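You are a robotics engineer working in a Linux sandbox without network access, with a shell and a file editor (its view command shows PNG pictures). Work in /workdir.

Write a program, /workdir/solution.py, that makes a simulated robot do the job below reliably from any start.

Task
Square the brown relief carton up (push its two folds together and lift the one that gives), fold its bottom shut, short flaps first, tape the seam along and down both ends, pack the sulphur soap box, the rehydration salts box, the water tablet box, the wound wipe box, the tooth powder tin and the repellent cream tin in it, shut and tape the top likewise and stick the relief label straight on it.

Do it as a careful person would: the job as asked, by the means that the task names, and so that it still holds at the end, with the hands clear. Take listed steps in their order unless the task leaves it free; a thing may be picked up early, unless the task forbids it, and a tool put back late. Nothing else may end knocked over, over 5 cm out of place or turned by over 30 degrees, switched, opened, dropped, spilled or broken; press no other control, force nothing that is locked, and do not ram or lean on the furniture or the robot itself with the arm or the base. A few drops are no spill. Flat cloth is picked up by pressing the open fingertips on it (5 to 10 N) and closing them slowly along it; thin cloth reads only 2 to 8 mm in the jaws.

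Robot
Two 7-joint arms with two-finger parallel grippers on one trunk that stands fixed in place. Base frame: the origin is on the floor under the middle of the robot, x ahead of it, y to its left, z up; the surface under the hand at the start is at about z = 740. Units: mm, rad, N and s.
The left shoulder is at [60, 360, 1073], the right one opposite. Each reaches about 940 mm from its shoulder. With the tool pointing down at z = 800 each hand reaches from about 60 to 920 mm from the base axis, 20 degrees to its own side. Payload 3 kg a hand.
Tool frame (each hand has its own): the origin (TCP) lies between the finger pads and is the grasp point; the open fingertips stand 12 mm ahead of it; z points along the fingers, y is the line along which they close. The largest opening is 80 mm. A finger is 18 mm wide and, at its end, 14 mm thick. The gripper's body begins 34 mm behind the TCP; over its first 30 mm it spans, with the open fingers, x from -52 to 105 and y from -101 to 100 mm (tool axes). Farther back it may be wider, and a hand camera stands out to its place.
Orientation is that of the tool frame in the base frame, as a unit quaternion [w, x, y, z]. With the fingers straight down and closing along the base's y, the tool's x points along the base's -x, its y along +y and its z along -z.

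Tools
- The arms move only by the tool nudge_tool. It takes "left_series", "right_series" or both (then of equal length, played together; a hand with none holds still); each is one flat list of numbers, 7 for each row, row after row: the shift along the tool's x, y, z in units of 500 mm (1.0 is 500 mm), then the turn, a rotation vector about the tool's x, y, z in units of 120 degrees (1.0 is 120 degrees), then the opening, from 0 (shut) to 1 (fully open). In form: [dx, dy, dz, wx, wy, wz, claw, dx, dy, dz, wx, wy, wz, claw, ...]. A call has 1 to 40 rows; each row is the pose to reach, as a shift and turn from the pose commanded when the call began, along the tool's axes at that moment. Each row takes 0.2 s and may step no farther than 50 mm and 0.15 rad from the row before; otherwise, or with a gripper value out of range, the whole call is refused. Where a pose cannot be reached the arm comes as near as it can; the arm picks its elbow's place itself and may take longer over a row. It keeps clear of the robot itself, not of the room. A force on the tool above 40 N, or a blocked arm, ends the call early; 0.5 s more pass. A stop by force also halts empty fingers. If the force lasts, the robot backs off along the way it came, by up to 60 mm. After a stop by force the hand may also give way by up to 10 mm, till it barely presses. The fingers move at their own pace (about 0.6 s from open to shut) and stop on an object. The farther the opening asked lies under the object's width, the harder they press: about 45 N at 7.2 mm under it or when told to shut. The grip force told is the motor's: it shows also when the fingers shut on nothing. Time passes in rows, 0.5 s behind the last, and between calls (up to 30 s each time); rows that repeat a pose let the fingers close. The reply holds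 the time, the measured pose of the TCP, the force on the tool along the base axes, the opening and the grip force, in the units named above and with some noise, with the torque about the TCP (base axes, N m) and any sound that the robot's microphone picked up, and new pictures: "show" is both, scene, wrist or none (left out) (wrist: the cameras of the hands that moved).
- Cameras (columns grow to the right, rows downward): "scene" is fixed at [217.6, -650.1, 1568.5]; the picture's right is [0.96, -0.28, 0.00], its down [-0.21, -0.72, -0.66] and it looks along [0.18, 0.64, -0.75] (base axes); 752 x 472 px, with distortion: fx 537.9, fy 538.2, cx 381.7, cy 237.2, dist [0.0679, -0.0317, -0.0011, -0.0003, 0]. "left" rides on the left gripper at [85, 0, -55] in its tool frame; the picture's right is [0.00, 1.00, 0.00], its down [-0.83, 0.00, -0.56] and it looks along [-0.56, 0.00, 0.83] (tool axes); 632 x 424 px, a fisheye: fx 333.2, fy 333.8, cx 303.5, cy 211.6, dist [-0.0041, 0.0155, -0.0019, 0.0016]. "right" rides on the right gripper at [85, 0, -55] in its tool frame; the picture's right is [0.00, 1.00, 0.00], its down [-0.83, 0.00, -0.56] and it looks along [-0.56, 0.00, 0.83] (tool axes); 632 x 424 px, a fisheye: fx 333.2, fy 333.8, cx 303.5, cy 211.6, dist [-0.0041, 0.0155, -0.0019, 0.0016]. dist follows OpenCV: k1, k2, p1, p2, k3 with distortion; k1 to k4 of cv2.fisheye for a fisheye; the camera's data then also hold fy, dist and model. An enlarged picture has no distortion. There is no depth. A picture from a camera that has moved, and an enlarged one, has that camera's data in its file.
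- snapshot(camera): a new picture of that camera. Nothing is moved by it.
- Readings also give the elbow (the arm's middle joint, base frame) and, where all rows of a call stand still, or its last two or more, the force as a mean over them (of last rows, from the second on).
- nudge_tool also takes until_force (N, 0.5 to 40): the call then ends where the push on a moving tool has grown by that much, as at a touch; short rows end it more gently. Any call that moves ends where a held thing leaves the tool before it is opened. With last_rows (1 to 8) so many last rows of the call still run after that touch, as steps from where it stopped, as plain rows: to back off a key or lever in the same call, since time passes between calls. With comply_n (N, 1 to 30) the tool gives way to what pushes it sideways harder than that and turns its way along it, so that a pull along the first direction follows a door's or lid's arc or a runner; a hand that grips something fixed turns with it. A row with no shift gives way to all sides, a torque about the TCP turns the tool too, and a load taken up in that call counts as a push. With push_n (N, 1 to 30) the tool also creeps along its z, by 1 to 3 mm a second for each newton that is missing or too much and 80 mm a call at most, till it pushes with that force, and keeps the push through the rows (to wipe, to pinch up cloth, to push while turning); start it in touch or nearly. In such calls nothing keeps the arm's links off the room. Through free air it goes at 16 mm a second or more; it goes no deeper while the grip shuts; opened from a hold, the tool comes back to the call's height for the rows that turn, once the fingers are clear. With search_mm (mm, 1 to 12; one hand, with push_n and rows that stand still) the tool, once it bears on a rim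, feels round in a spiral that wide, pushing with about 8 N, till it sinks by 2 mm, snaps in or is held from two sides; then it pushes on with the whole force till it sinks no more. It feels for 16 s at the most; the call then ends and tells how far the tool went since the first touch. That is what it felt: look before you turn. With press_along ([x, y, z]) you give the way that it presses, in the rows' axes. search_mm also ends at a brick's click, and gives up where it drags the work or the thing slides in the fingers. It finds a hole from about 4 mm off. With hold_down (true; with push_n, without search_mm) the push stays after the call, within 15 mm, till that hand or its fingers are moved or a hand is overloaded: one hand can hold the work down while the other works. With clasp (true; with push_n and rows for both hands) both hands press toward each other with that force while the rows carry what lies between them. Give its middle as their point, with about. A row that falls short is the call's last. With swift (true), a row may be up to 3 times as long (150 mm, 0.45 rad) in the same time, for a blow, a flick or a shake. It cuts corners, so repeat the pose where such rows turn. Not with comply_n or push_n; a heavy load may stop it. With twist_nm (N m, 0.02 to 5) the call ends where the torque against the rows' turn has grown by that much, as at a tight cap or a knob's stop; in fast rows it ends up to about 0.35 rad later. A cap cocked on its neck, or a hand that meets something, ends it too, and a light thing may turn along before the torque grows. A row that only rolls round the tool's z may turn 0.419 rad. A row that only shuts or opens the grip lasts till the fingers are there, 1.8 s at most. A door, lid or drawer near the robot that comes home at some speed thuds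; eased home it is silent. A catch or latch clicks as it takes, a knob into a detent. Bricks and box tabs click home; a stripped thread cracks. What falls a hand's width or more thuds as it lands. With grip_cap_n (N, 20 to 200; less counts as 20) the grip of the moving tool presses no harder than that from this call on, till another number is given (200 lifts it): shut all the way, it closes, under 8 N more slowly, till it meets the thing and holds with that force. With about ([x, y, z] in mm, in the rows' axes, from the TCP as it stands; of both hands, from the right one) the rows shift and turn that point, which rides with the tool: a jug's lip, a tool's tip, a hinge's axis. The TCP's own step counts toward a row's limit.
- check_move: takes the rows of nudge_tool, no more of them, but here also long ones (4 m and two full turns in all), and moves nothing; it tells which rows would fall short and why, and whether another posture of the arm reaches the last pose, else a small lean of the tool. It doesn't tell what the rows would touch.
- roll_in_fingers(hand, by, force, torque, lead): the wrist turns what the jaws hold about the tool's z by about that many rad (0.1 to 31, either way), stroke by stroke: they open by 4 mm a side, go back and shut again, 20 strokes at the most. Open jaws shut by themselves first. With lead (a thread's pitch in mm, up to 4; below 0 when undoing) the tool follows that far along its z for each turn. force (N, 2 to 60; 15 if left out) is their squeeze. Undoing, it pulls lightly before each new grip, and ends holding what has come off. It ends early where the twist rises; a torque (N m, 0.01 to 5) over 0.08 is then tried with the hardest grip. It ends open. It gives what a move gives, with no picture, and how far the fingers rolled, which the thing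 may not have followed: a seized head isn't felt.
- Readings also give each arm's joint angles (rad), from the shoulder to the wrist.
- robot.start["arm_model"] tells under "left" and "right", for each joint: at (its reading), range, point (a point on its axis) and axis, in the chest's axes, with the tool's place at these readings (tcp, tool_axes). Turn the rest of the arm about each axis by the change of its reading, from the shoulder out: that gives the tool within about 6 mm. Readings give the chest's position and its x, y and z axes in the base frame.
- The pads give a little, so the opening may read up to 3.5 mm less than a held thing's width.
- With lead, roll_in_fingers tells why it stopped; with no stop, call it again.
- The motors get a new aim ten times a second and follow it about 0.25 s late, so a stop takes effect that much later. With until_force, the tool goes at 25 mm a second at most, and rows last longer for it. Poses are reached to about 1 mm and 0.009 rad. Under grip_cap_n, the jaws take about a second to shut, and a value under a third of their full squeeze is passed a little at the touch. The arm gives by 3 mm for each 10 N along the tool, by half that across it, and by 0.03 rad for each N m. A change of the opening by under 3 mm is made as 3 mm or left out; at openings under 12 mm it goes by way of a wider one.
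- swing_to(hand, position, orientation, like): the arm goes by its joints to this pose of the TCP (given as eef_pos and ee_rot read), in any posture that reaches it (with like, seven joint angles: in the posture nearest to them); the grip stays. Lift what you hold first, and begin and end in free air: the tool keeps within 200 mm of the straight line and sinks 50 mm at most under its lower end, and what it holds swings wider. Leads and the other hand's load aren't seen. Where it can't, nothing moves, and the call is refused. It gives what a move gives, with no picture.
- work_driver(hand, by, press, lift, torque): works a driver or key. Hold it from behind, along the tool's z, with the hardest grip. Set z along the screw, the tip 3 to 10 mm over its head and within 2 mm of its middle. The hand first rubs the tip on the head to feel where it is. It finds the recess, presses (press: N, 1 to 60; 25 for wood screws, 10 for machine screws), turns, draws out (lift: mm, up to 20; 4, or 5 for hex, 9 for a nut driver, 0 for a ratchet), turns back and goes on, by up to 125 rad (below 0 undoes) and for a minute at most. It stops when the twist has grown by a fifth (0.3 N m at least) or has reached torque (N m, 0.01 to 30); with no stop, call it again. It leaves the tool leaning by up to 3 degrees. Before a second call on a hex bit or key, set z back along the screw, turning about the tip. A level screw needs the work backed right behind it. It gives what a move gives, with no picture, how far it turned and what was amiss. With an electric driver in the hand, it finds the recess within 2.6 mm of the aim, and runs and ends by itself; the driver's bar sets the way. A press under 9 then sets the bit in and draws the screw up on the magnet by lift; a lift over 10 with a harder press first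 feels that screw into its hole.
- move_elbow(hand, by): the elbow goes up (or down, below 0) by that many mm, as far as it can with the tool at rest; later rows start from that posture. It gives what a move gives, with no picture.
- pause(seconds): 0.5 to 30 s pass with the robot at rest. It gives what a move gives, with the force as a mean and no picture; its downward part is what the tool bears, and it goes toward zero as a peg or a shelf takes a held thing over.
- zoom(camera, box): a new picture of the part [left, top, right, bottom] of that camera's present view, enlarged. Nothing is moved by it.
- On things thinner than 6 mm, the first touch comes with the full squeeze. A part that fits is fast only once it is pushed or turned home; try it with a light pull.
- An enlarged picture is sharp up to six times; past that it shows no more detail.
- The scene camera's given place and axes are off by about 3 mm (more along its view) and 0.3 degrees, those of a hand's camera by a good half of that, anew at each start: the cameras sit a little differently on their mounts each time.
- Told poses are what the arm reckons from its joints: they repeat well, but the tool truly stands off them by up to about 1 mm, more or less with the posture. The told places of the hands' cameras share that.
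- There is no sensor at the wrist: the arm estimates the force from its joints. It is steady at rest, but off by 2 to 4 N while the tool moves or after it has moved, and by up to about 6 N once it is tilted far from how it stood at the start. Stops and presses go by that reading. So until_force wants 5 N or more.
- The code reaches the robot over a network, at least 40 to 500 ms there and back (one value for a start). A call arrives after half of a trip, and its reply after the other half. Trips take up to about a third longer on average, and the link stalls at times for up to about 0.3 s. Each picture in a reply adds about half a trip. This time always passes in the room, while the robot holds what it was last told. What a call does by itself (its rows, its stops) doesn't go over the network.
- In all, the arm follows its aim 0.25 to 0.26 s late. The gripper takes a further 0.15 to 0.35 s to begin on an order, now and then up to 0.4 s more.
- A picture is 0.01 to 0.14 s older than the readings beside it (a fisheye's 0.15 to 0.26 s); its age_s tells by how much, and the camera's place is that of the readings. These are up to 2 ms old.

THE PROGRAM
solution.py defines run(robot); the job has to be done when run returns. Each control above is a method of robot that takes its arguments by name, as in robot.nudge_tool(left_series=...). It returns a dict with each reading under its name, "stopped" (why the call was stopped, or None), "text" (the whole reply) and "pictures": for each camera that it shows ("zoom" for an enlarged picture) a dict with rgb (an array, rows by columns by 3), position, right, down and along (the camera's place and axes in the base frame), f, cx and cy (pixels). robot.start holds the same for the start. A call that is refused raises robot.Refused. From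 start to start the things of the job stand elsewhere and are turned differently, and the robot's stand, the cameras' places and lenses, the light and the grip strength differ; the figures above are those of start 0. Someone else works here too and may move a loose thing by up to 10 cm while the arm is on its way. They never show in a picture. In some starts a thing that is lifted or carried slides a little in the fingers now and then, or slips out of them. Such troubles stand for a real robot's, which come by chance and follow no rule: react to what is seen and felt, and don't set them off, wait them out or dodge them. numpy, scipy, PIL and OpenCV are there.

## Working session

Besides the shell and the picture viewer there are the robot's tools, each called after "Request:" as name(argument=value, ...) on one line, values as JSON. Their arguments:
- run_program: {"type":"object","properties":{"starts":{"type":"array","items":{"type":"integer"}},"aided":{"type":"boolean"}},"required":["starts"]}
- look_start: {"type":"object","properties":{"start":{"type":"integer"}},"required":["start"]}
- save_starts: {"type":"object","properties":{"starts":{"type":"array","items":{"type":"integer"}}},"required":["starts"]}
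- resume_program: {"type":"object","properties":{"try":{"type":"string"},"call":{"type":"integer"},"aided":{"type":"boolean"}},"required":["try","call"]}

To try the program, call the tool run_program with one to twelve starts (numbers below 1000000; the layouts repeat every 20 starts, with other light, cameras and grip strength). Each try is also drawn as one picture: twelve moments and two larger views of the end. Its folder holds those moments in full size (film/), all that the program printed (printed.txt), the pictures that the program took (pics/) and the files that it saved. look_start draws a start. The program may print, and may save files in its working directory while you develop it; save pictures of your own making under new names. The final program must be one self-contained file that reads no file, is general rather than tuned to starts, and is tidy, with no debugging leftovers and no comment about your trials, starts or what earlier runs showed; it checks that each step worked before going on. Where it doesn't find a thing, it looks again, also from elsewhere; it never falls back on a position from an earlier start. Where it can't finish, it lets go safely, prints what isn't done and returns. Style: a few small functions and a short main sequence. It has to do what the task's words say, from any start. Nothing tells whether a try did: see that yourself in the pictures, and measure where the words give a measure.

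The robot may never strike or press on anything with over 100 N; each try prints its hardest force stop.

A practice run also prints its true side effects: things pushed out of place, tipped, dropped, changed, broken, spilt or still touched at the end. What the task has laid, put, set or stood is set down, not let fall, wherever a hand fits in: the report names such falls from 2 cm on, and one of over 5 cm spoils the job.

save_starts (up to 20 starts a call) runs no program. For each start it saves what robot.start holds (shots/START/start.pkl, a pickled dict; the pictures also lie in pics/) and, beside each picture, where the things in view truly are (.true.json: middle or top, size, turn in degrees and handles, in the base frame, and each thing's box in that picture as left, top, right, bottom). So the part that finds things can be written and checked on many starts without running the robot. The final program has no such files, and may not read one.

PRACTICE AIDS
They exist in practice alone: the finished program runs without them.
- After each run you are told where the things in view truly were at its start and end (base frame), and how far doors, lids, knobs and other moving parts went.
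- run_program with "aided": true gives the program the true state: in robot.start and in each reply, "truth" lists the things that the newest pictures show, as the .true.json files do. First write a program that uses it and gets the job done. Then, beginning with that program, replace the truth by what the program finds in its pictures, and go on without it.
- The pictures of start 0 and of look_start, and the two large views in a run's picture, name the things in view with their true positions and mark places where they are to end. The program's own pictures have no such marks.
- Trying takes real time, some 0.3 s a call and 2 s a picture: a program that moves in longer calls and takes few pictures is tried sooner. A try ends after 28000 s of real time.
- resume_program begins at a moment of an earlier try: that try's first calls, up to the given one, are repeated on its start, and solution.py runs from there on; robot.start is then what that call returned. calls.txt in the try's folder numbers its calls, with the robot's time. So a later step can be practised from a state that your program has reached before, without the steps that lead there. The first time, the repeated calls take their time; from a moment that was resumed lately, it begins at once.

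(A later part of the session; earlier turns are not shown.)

View /workdir/v/m.png

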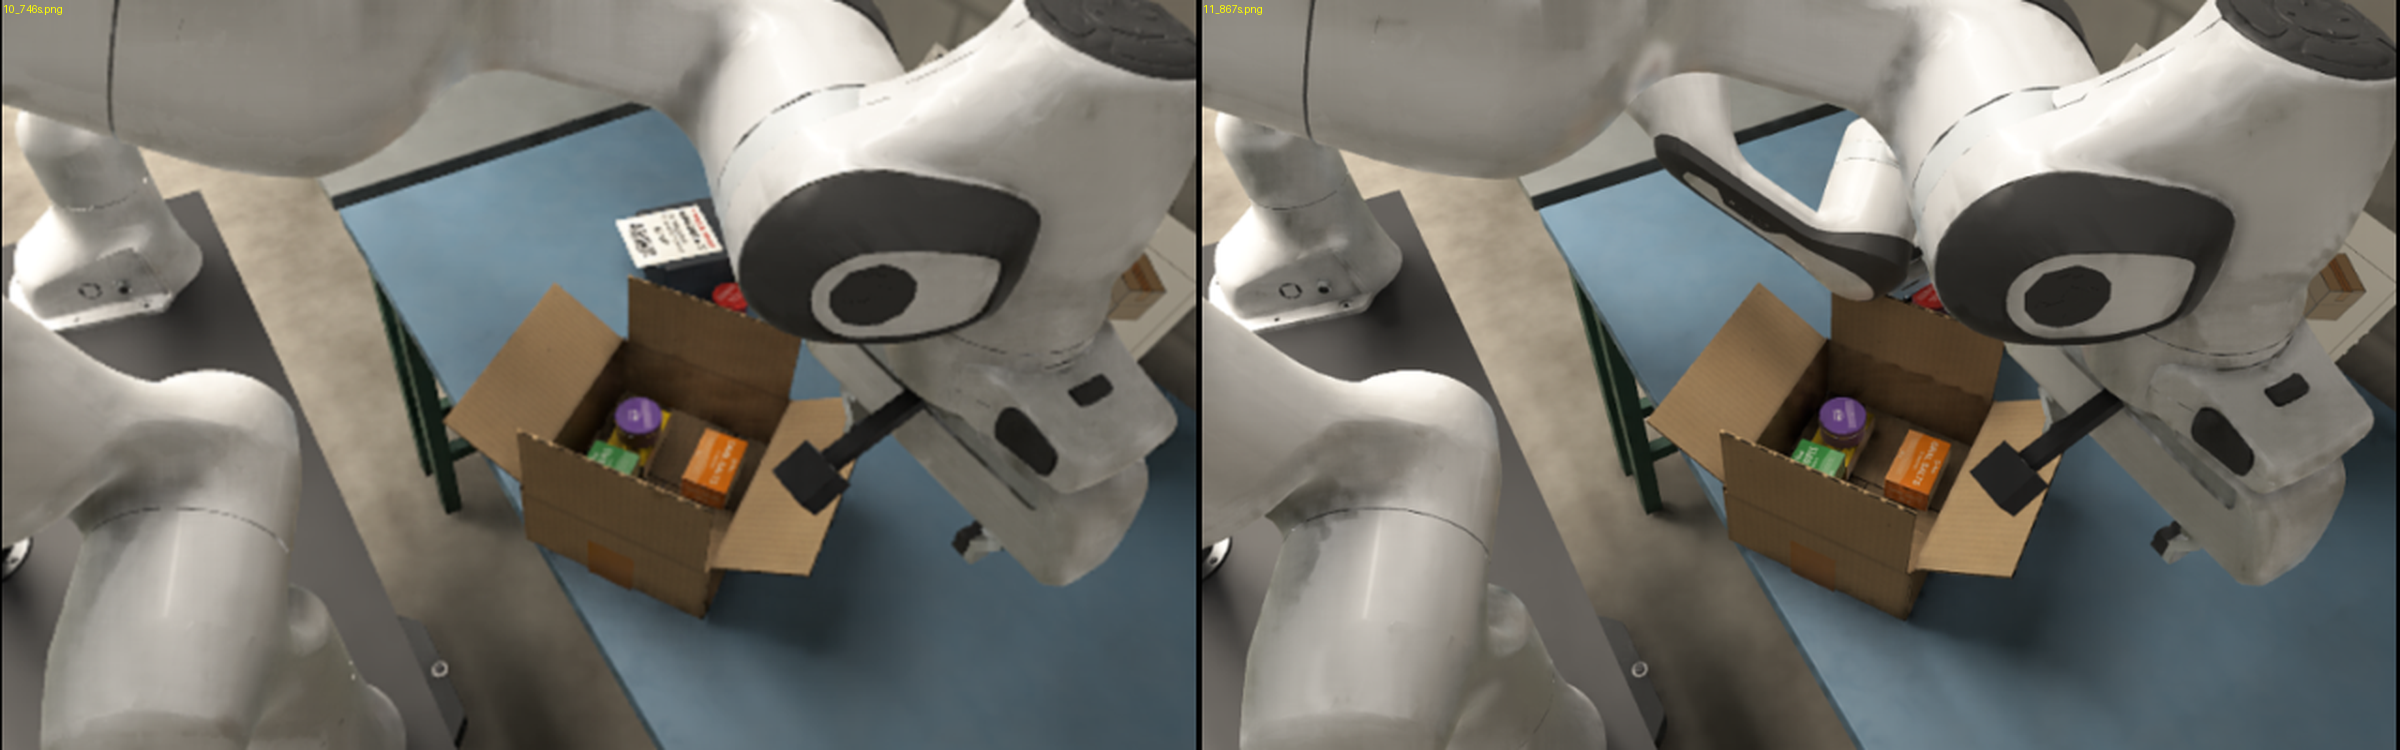

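```bash
cd /workdir; sed -n '/>> tape the bottom/,/>> lay the tape gun aside/p' runs/134_start28/short.txt | grep -E "^>|left the|RETRY|fallen|  z " | sed -E 's/ q\[[^]]*\]//g' | cut -c1-100; awk '/^60[0-9]\[|^61[0-2]\[/' runs/134_start28/log.txt | sed -E 's/ F\[[^]]*\]//g' | cut -c1-130
```

```text
>> tape the bottom @106
> take_gun @118
> stroke @130
131[367] r[376,-802,1000] F[-2,2,1] w0.0 in row 5 (right hand): the held thing left the tool; the co
> recover_gun @132
  fallen@147 [424, -879, 45, 21, 3, 173] 3937 | 
> turn_gun @147
  fallen@172 [552, -665, -8, 63, -25, 270] 13679 | 
> turn_gun @172
  fallen@197 [557, -709, 338, 27, 1, 1] 11806 | 
RETRY 200 the tape does not lie as it should ['tape_shut:1194']
> take_gun @225
> stroke @237
239[604]S r[507,-666,997] F[2,2,0] w0.0 (right hand): the held thing left the tool; the commanded po
   239 TEXT ['heard: thud', 'stopped (right hand): the held thing left the tool; the commanded pose 
> recover_gun @240
  fallen@255 [516, -720, 335, 27, 2, 359] 11797 | 
RETRY 258 the tape does not lie as it should ['tape_shut:1194']
> take_gun @283
295[724] r[433,-711,816] F[-1,1,1] w0.0 in row 5 (right hand): the held thing left the tool; the com
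> recover_gun @296
  fallen@311 [512, -722, 344, 27, 2, -1] 11722 | 
RETRY 314 the tape does not lie as it should ['tape_shut:1194']
> take_gun @339
> stroke @351
  z 1.2 7.8 33.1
>> lay the tape gun aside @379
600[1480] l[466,-118,1005] q[0.4,0.2,0.4,2.0,-0.0,0.7,-0.4] r[445,-507,1001] w0.0 q[-0.4,-0.2,-0.0,2.5,0.1,1.0,-1.7] 
601[1484] l[431,-150,820] q[0.7,0.6,0.3,2.0,-0.3,0.4,0.2] r[452,-432,821] w0.0 q[-0.2,0.2,-0.0,2.6,0.3,0.5,-2.6] 
602[1488] l[552,-219,821] q[0.5,1.0,0.6,1.3,-0.4,0.9,-1.0] r[330,-363,821] w0.0 q[-0.6,-0.1,0.8,3.0,1.2,0.3,-2.2] 
603[1492] l[562,-197,972] q[0.4,0.8,0.6,1.3,-0.3,1.1,-1.0] r[322,-386,973] w0.0 q[-1.2,-1.5,1.0,3.0,1.2,1.7,-2.2] 
604[1495] l[338,-117,1214] q[0.2,-0.2,0.7,2.0,0.2,1.1,-0.2] r[443,-516,1227] q[-1.7,-0.7,0.8,2.0,0.6,1.8,-2.5] 
605[1496] l[338,-117,1214] q[0.2,-0.2,0.7,2.0,0.2,1.1,-0.2] 
606[1497] l[336,-117,1215] q[0.2,-0.3,0.7,2.0,0.2,1.1,-0.1] 
607[1498] l[336,-117,1215] q[0.2,-0.3,0.7,2.0,0.2,1.1,-0.2] 
608[1500] r[442,-515,1227] q[-1.7,-0.7,0.8,2.0,0.6,1.8,-2.5] 
609[1503]S r[443,-516,1227] q[-0.4,-0.4,-0.0,2.1,0.2,1.6,-2.1] 
610[1504] r[442,-517,1226] q[-0.4,-0.4,-0.0,2.1,0.2,1.6,-2.1] 
611[1505] l[336,-116,1215] q[0.2,-0.3,0.7,2.0,0.2,1.1,-0.2] r[442,-517,1226] q[-0.4,-0.4,-0.0,2.1,0.2,1.6,-2.1] 
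612[1507] l[336,-116,1215] q[0.2,-0.3,0.7,2.0,0.2,1.1,-0.2] 
```

```bash
cd /workdir; wc -l p/*.py; cat p/a_core.py
```

```text
  288 p/a_core.py
  162 p/b_cam.py
  297 p/c_things.py
  208 p/d_carton.py
  247 p/e_tape.py
  190 p/f_pack.py
   62 p/g_label.py
   64 p/h_main.py
  136 p/z_dev.py
 1654 total
from collections import namedtuple
from contextlib import suppress
from functools import partial
from itertools import product

import cv2
import numpy as np
from scipy.optimize import minimize
from scipy.spatial.transform import Rotation

X, Y, Z = np.eye(3)
SIDE = {"left": 1, "right": -1}
HANDS = SIDE.items()
SHOULDER = {"left": (60, 360), "right": (60, -360)}
TABLE = 740.0
TIP = 12.0                      # fingertips ahead of the grasp point
CARRY = 270.0                   # a height that clears everything on the bench
STILL = (None, None, None)      # a way point that changes nothing
ANY = np.inf                    # slack for a move that need not arrive


class Trouble(Exception):
    """A step did not work."""


class Slipped(Trouble):
    """A held thing left the fingers."""


def check(worked, complaint):
    if not worked:
        raise Trouble(complaint)


# ---------------------------------------------------------------- geometry

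def vec(*v):
    return np.array(v, float)


def floats(values):
    return [float(v) for v in values]


def sin(deg):
    return np.sin(np.radians(deg))


def cos(deg):
    return np.cos(np.radians(deg))


def unit(v):
    return np.asarray(v, float) / np.linalg.norm(v)


def wrap(deg, period=360):
    return (deg + period / 2) % period - period / 2


def rot(axis, deg):
    return Rotation.from_rotvec(axis * np.radians(deg)).as_matrix()


def rotvec(R):
    return Rotation.from_matrix(R).as_rotvec()


def down(yaw):
    """Fingers down; at yaw 0 they close along y and the camera is on the robot's side."""
    return rot(Z, yaw) @ np.diag([-1.0, 1.0, -1.0])


def reach(hand, p):
    return np.linalg.norm(p[:2] - SHOULDER[hand])


def lifted(pose, by):
    return pose[0] + by * Z, pose[1], pose[2]


def gap(a, b):
    """How far two poses are apart, in mm."""
    return max(np.linalg.norm(a[0] - b[0]), 90 * np.linalg.norm(rotvec(a[1].T @ b[1])))


def azimuth(hand, p):
    x, y = p[:2] - SHOULDER[hand]
    return np.degrees(np.arctan2(y, x))


def twist(hand, pose):
    """How far from mid-range the wrist of a hand pointing down is turned."""
    yaw = np.degrees(np.arctan2(-pose[1][0, 1], pose[1][1, 1]))
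    return wrap(yaw - azimuth(hand, pose[0]) + 45 * SIDE[hand])


def elbow_up(hand, pose):
    """Roughly the joint angles of an arm that has its hand pointing down and its elbow on top."""
    return np.radians([-SIDE[hand] * azimuth(hand, pose[0]), 10, 0, 120, 0, 60, SIDE[hand] * twist(hand, pose) - 45])


class Place:
    """A frame on the table: calling it turns local coordinates into base ones."""

    def __init__(self, x, y, yaw, z=0, pitch=0, roll=0):
        self.o, self.yaw, self.z, self.pitch, self.roll = vec(x, y, TABLE + z), yaw, z, pitch, roll
        self.R = Rotation.from_euler("ZYX", (yaw, pitch, roll), degrees=True).as_matrix()

    def __call__(self, *v):
        return self.o + self.R @ vec(*v)

    def points(self, local):
        return self.o + np.array(local) @ self.R.T

    def local(self, p):
        return (p - self.o) @ self.R

    def moved(self, dx=0, dy=0, turn=0):
        return Place(*self(dx, dy, 0)[:2], self.yaw + turn, self.z)

    def tips(self, at, R, opening=None):
        """Hand pose with the fingertips' middle at a local point, turned by a local R."""
        R = self.R @ R
        return self(*at) - TIP * R[:, 2], R, opening


# ---------------------------------------------------------------- motion

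class Arms:
    """Moves the hands through absolute poses (position, rotation, opening in mm)."""

    def __init__(self, robot):
        self.robot, self.now = robot, robot.start
        self.aim = {h: (*self.pose(h), 80.0) for h, _ in HANDS}
        self.squint = {h: np.zeros(3) for h, _ in HANDS}
        self.gain = {h: np.ones(3) for h, _ in HANDS}
        self.held, self.pressing = {}, {}

    def pose(self, hand):
        w, x, y, z = self.now[hand + "_ee_rot"]
        return vec(*self.now[hand + "_eef_pos"]), Rotation.from_quat([x, y, z, w]).as_matrix()

    def force(self, hand):
        return vec(*self.now[hand + "_force"])

    def width(self, hand):
        return self.now[hand + "_grip_width"]

    def last_heard(self, sound):
        return any(line.startswith("heard") and line.endswith(sound) for line in self.now["text"].splitlines())

    def sync(self, *hands):
        for h in hands or self.aim:
            self.aim[h] = (*self.pose(h), self.aim[h][2])

    def rows(self, ways, step):
        """Cuts way points into rows, equally many for each hand; None keeps a value."""
        last = {h: self.aim[h] for h in ways}
        rows = []
        for i in range(max(map(len, ways.values()))):
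            goal = {h: tuple(a if v is None else v for a, v in zip(last[h], w[min(i, len(w) - 1)]))
                    for h, w in ways.items()}
            turn = {h: rotvec(last[h][1].T @ goal[h][1]) for h in ways}
            n = max(1, *(int(np.ceil(max(np.linalg.norm(goal[h][0] - last[h][0]) / step,
                                         np.linalg.norm(turn[h]) / 0.12) - 1e-6)) for h in ways))
            for t in np.arange(1, n + 1) / n:
                rows.append({h: (last[h][0] + t * (goal[h][0] - last[h][0]),
                                 last[h][1] @ Rotation.from_rotvec(t * turn[h]).as_matrix(),
                                 goal[h][2]) for h in ways})
            last = goal
        return rows

    def series(self, hand, rows):
        p0, R0, _ = self.aim[hand]
        return [float(v) for p, R, opening in (row[hand] for row in rows)
                for v in (*R0.T @ (p - p0) / 500, *rotvec(R0.T @ R) / np.radians(120), opening / 80)]

    def go(self, step=40, show="none", slack=14, **kw):
        """go(left=way, right=way, ...); returns True if until_force ended the move."""
        ways = {h: kw.pop(h) for h, _ in HANDS if h in kw}
        self.follow_creep({h: self.pressing.pop(h) for h in ways if h in self.pressing})
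        rows = self.rows({h: w if isinstance(w, list) else [w] for h, w in ways.items()}, step)
        goal = rows[-1]
        while rows:
            n = 1
            while n < min(40, len(rows)) and all(
                    np.linalg.norm(rotvec(self.aim[h][1].T @ rows[n][h][1])) < 2 for h in ways):
                n += 1
            part, rows = rows[:n], rows[n:]
            self.now = self.robot.nudge_tool(show="none" if rows else show, **kw,
                                             **{h + "_series": self.series(h, part) for h in ways})
            self.aim.update(part[-1])
            if self.now["stopped"]:
                self.sync()
            elif "push_n" in kw:
                self.follow_creep(dict.fromkeys(ways, kw["push_n"]))
            if self.touched():
                return True
            if any(gap(self.pose(h), self.aim[h]) > 14 for h in ways):
                self.sync(*ways)
                check(all(gap(self.pose(h), goal[h]) <= slack for h in ways), "a pose was out of reach")
                break
        return False

    def touched(self):
        """Whether the last move ended at an awaited touch; anything else that ended it is trouble."""
        stopped = self.now["stopped"] or ""
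        for h, width in self.held.items():
            if self.width(h) < width - 10 or "left the tool" in stopped:
                del self.held[h]
                raise Slipped(f"something slipped out of the {h} hand")
        check(not stopped or "as much as was asked" in stopped, stopped)
        return bool(stopped)

    def both(self, poses, **kw):
        """Follows a list of {hand: pose}."""
        return self.go(**{h: [p[h] for p in poses] for h in poses[0]}, **kw)

    def follow_creep(self, newtons):
        """A pressing hand finds its own height; its aim lies lower by as much as the arm gives."""
        for h, newton in newtons.items():
            p, R, opening = self.aim[h]
            self.aim[h] = vec(*p[:2], self.pose(h)[0][2] - 0.15 * newton * (1 + R[2, 2] ** 2)), R, opening

    def shifted(self, hand, by, opening=None):
        return self.aim[hand][0] + by, None, opening

    def raised(self, hand, height):
        return self.shifted(hand, Z * max(0, TABLE + height - self.aim[hand][0][2]))

    def grip(self, hand, newton=200):
        self.go(**{hand: [(None, None, 0)] * 4}, grip_cap_n=newton)
        self.held[hand] = self.width(hand)
        return self.held[hand]

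    def open(self, hand, opening):
        self.held.pop(hand, None)
        self.go(**{hand: [(None, None, opening)] * 4})

    def press(self, hand, newton, way=(STILL,) * 8, **kw):
        """Follows the way while pressing down."""
        self.go(**{hand: list(way)}, push_n=newton, press_along=floats(-self.aim[hand][1][2]), **kw)

    def hold_down(self, hand, newton, rows=8):
        self.press(hand, newton, [STILL] * rows, hold_down=True)
        self.pressing[hand] = newton

    def swing(self, hand, pose, like=None):
        """Goes to a pose in a posture like the one given; with no such way, it goes straight and changes posture there."""
        x, y, z, w = Rotation.from_matrix(pose[1]).as_quat()
        by_joints = partial(self.robot.swing_to, hand=hand, position=floats(pose[0]), orientation=floats((w, x, y, z)),
                            like=floats(like or elbow_up(hand, pose)))
        try:
            self.now = by_joints()
        except self.robot.Refused:
            self.go(**{hand: pose}, slack=ANY)
            with suppress(self.robot.Refused):
                self.now = by_joints()
        self.sync(hand)
        self.touched()

    def travel(self, hand, pose, slack=80):
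        """Takes the hand over everything on the bench to a pose."""
        above = vec(*pose[0][:2], max(pose[0][2], TABLE + CARRY))
        above[:2] -= unit(above[:2] - SHOULDER[hand]) * max(0, reach(hand, above) - 750)
        self.go(**{hand: self.raised(hand, CARRY)}, slack=80)
        self.swing(hand, (above, *pose[1:]))
        self.go(**{hand: pose}, slack=slack)

    def look(self, *hands):
        """Comes to rest and gives those hands' pictures."""
        self.go(show="wrist", **{h: STILL for h in hands})
        self.sync(*hands)
        return [self.picture(h) for h in hands]

    def look_from(self, **ways):
        self.go(slack=ANY, **ways)
        return self.look(*ways)

    def picture(self, hand):
        pic = self.now["pictures"][hand]
        axes = np.array([pic["right"], pic["down"], pic["along"]])
        return dict(pic, axes=Rotation.from_rotvec(self.squint[hand]).as_matrix().T @ axes, opening=self.width(hand),
                    rgb=cv2.GaussianBlur(np.float32(pic["rgb"] * self.gain[hand]), (0, 0), 0.7))

    def wait(self, seconds):
        self.now = self.robot.pause(seconds=seconds)
```

```bash
cd /workdir; cat p/f_pack.py; cat p/h_main.py
```

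```text
# ---------------------------------------------------------------- packing

DEPTH = 14.0                    # how far the fingertips reach down a thing's sides
OPEN_CARTON = (226, 360, 190)   # the room that it takes with its flaps
COLUMN = Place(*SHOULDER["left"], 0), (200, 200, 400)


def rest(arms, hand):
    arms.travel(hand, (vec(450, 540 * SIDE[hand], 1100), down(0), 80), ANY)


def hand_for(place):
    return "left" if reach("left", place.o) > 330 else "right"


def grasps(size, plain):
    """Ways to hold a thing, in its own frame. A plain one is upright, central and across its width."""
    is_round = size[0] == size[1]
    for turn in range(0, 360, 15 if is_round else 180 if plain else 90):
        along, across = size[:2] if turn % 180 == 0 else size[1::-1]
        shifts = (0,) if plain or is_round else (0, -along / 4, along / 4)
        leans = [(0, 0)] if plain else product((0, -25, 25), (0, -14, 14))
        for shift, (pitch, roll) in product(shifts, leans):
            if across < 73:
                yield (vec(shift * cos(turn), shift * sin(turn), size[2] - DEPTH + abs(roll) / 7),
                       rot(Z, turn) @ rot(Y, pitch) @ rot(X, roll) @ down(0), min(80, across + 20))


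def ease(hand, pose, blocks):
    """The room round a hand, less a little for a twisted wrist and for leaning."""
    points, turn = hand_points(pose), abs(twist(hand, pose))
    free = min(room(points, blocks), 4 * (points[:, 2].min() - TABLE), 16)
    wrist = pose[0] - 250 * pose[1][:, 2]
    cramped = turn > 150 or not 325 < reach(hand, wrist) < 790 or min(reach(h, wrist) for h in SIDE) < 190
    return free - 99 * cramped - turn / 60 - 8 * abs(pose[1][2, 1]) - abs(pose[1][2, 0])


def best_grasp(place, size, blocks, plain):
    options = [(ease(hand_for(place), place.tips(*grasp), blocks), grasp) for grasp in grasps(size, plain)]
    return max(options, key=lambda option: option[0])


def choose_grasp(place, size, blocks):
    """A plain grasp where there is room for one, else the roomiest; and whether it is plain."""
    (free, plain), (most, other) = (best_grasp(place, size, blocks, plain) for plain in (True, False))
    return (plain, True) if free > min(4, most - 2) else (other, False)


def take_over(arms, hand):
    """Sends the other hand out of the way."""
    for other, _ in HANDS:
        if other != hand and abs(arms.aim[other][0][1]) < 520:
            rest(arms, other)
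    return hand


def relocate(arms, bench, name, *places):
    """Looks all round for one of the goods that is not where it was."""
    for place in (*places, bench.goods[name][0], bench.spot, bench.label.moved(-60, 200)):
        pics = list(survey(arms, take_over(arms, hand_for(place)), place))
        found = find_stray(pics, lambda p: bench.holds(p) & near(place, 330)(p) & (p[..., 1] > bench.spot.o[1] - 230),
                           *GOODS[name])
        if found:
            bench.goods[name] = found
            return
    raise Trouble(f"the {name} is nowhere to be seen")


def grab(arms, bench, name, obstacles):
    """Looks for one of the goods and grips it; gives the hand, the grasp and whether that is plain."""
    blocks = bench.blocks(name) + obstacles
    for _ in range(6):
        was, size = bench.goods[name]
        hand = take_over(arms, hand_for(was))
        grasp, plain = choose_grasp(was, size, blocks)
        arms.travel(hand, lifted(was.tips(*grasp), 90))
        found = find_good(arms.look(hand), near(was, 60), GOODS[name][0], size, was.z)
        if not found or not near(was, 20)(found[0].o):
            relocate(arms, bench, name)
            continue
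        turn = 0 if size[0] == size[1] else wrap(found[0].yaw - was.yaw, 180)
        place = Place(*found[0].o[:2], was.yaw + turn, was.z)
        bench.goods[name], pose = (place, size), place.tips(*grasp)
        if room(hand_points(pose), blocks) < min(3, room(hand_points(was.tips(*grasp)), blocks) - 1):
            continue
        arms.go(**{hand: [lifted(pose, 90), lifted(pose, DEPTH + 12)]})
        if not arms.go(**{hand: pose}, step=5, until_force=10) and arms.grip(hand, 20) > size[1] - 6:
            return hand, grasp, plain
        arms.open(hand, pose[2])
    raise Trouble(f"the {name} could not be picked up")


def put_down(arms, hand, pose, above):
    """Carries the held thing over a pose, lowers it till it touches and lets go."""
    arms.travel(hand, lifted((*pose[:2], 0), above))
    arms.go(**{hand: lifted((*pose[:2], 0), -4)}, step=3, until_force=6)
    arms.open(hand, pose[2])
    arms.go(**{hand: arms.raised(hand, 240)}, slack=80)


def free_place(bench, name, hand, grasp, blocks):
    """A place nearby where a thing can be set down as it is held and then gripped plainly."""
    def worth(to):
        free = min(ease(hand, to.tips(*grasp), blocks), room(good_shape(size)(to)[0], blocks),
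                   best_grasp(to, size, blocks, True)[0])
        return min(free, 12) - np.linalg.norm(to.o - place.o) / 100

    place, size = bench.goods[name]
    spots = [Place(bench.front + dx, y, yaw) for dx in range(55, 380, 30)
             for y in np.arange(bench.left - 55, bench.label.o[1] - 60, -30) for yaw in range(0, 360, 45)]
    return max((to for to in spots if 340 < reach(hand, to.o) < 740 and room(to.o[None], blocks) > 40), key=worth)


def set_aside(arms, bench, name, hand, grasp, obstacles):
    """Puts the held thing down where the hand has room."""
    to = free_place(bench, name, hand, grasp, bench.blocks(name) + obstacles)
    put_down(arms, hand, to.tips(*grasp), 25)
    bench.goods[name] = to, bench.goods[name][1]


def recover(arms, bench, name, hand):
    """After a slip, finds where the thing has come to rest."""
    below = Place(*arms.aim[hand][0][:2], 0)
    arms.open(hand, 80)
    relocate(arms, bench, name, below)


def in_the_way(bench, name):
    place, size = bench.goods[name]
    return (near(bench.spot, 200)(place.o) or room(place.o[None], bench.taken()) < 0
            or best_grasp(place, size, [(bench.spot, OPEN_CARTON)], True)[0] < 6)


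def make_room(arms, bench):
    """Moves the goods that lie too near to where the carton is going to stand."""
    for name in [*GOODS] * 3:
        if in_the_way(bench, name):
            hand, grasp, _ = grab(arms, bench, name, [COLUMN])
            try:
                set_aside(arms, bench, name, hand, grasp, [COLUMN, *bench.taken()])
            except Slipped:
                recover(arms, bench, name, hand)


def rests_on(corner, size, packed):
    """The height above the bench at which a thing and the fingers come to rest in the carton."""
    points = block(corner, np.linspace(-0.5, 0.5, 5) * size[0], np.linspace(-0.5, 0.5, 5) * (size[1] + 30), (0,))
    return max([FLOOR] + [place.z + h for place, (l, w, h) in packed if room(points, [(place, (l, w, 999))]) < 0])


def stow(arms, bench, name, hand):
    """Sets the held thing down where it will lie lowest, in one of the three corners that the arm has room for."""
    box, size = bench.box, bench.goods[name][1]
    _, width, height = size
    z, row, column = min((rests_on(box.moved(45 * row, 45 * column), size, bench.packed), row, column)
                         for row, column in ((-1, SIDE[hand]), (1, -1), (1, 1)))
    lean = np.interp(z + height, (32, 36, 38, 40, 64), (16, 15, 10, 8, 3))
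    at = vec(row * 45, column * (45 - (height - DEPTH) * sin(lean)), FLOOR + height - DEPTH + width / 2 * sin(lean))
    R = rot(X, column * lean) @ down(0 if row > 0 else -180)
    put_down(arms, hand, box.tips(at, R, width + 10), z - FLOOR + 30)
    corner = box.moved(45 * row, 45 * column)
    bench.goods[name] = Place(*corner.o[:2], box.yaw, z), size
    if not find_good(arms.look(hand), near(corner, 50), GOODS[name][0], size, z):
        relocate(arms, bench, name)


def next_good(bench, obstacles):
    """The boxes come before the tins, and among them the one with the most room."""
    return max([name for name in bench.goods if "box" in name] or bench.goods,
               key=lambda name: best_grasp(*bench.goods[name], bench.blocks(name) + obstacles, True)[0])


def pack(arms, bench):
    for _ in range(24):
        if not bench.goods:
            return find_box(arms, bench, SPLAYED)
        obstacles = [COLUMN, (bench.box, OPEN_CARTON)]
        name = next_good(bench, obstacles)
        hand, grasp, plain = grab(arms, bench, name, obstacles)
        try:
            if plain:
                stow(arms, bench, name, hand)
            else:
                set_aside(arms, bench, name, hand, grasp, obstacles)
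        except Slipped:
            recover(arms, bench, name, hand)
            find_box(arms, bench, SPLAYED)
        if room(bench.goods[name][0].o[None], [(bench.box, (2 * LONG, 2 * WIDE, RIM))]) < 0:
            bench.packed.append(bench.goods.pop(name))
    raise Trouble("the goods could not all be packed")


# ---------------------------------------------------------------- the job

STEPS = (("make room for the carton", make_room),
         ("lay the tape gun ready", park_gun),
         ("square the carton up", square_up),
         ("stand it bottom up", stand_bottom_up),
         ("fold the bottom's short flaps", tuck_short_flaps),
         ("turn it for taping", steer),
         ("fold the bottom's long flaps", fold_long_flaps),
         ("tape the bottom", tape_shut),
         ("lay the tape gun aside", park_gun),
         ("turn the carton upright", turn_upright),
         ("turn it for packing", steer),
         ("open its top", splay_long_flaps),
         ("pack the goods", pack),
         ("fold the top", fold_top),
         ("tape the top", tape_shut),
         ("put the tape gun back", return_gun),
         ("turn the carton for labelling", turn_shut_carton),
         ("stick the label on", stick_label))


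def withdraw(arms):
    """Sets down what is still held and takes both hands up."""
    arms.sync()
    for hand in list(arms.held):
        with suppress(Trouble):
            arms.go(**{hand: arms.shifted(hand, Z * (TABLE + TIP - arms.aim[hand][0][2]))}, step=5, until_force=6)
        arms.open(hand, min(80, arms.width(hand) + 20))
    for hand in SIDE:
        with suppress(Trouble):
            arms.go(**{hand: arms.raised(hand, 350)}, step=20, slack=ANY)


def attempt(arms, bench, step, tries=5):
    """Does a step; after trouble it withdraws, looks at the carton afresh and tries again."""
    for _ in range(tries - 1):
        try:
            return step(arms, bench)
        except Trouble as trouble:
            print("Trying again:", trouble)
            RETRY(trouble)
            withdraw(arms)
            for hand in "right", "left":
                rest(arms, hand)
            if bench.box:
                find_box(arms, bench, bench.flaps)
            elif bench.tube:
                find_tube(arms, bench)
    step(arms, bench)


def run(robot):
    arms, todo = Arms(robot), list(STEPS)
    try:
        bench = Bench(arms)
        while todo:
            attempt(arms, bench, todo[0][1])
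            del todo[0]
    except (Trouble, robot.Refused) as trouble:
        withdraw(arms)
        print(f"Stopped: {trouble}. Not done: {', '.join(name for name, _ in todo)}.")
```

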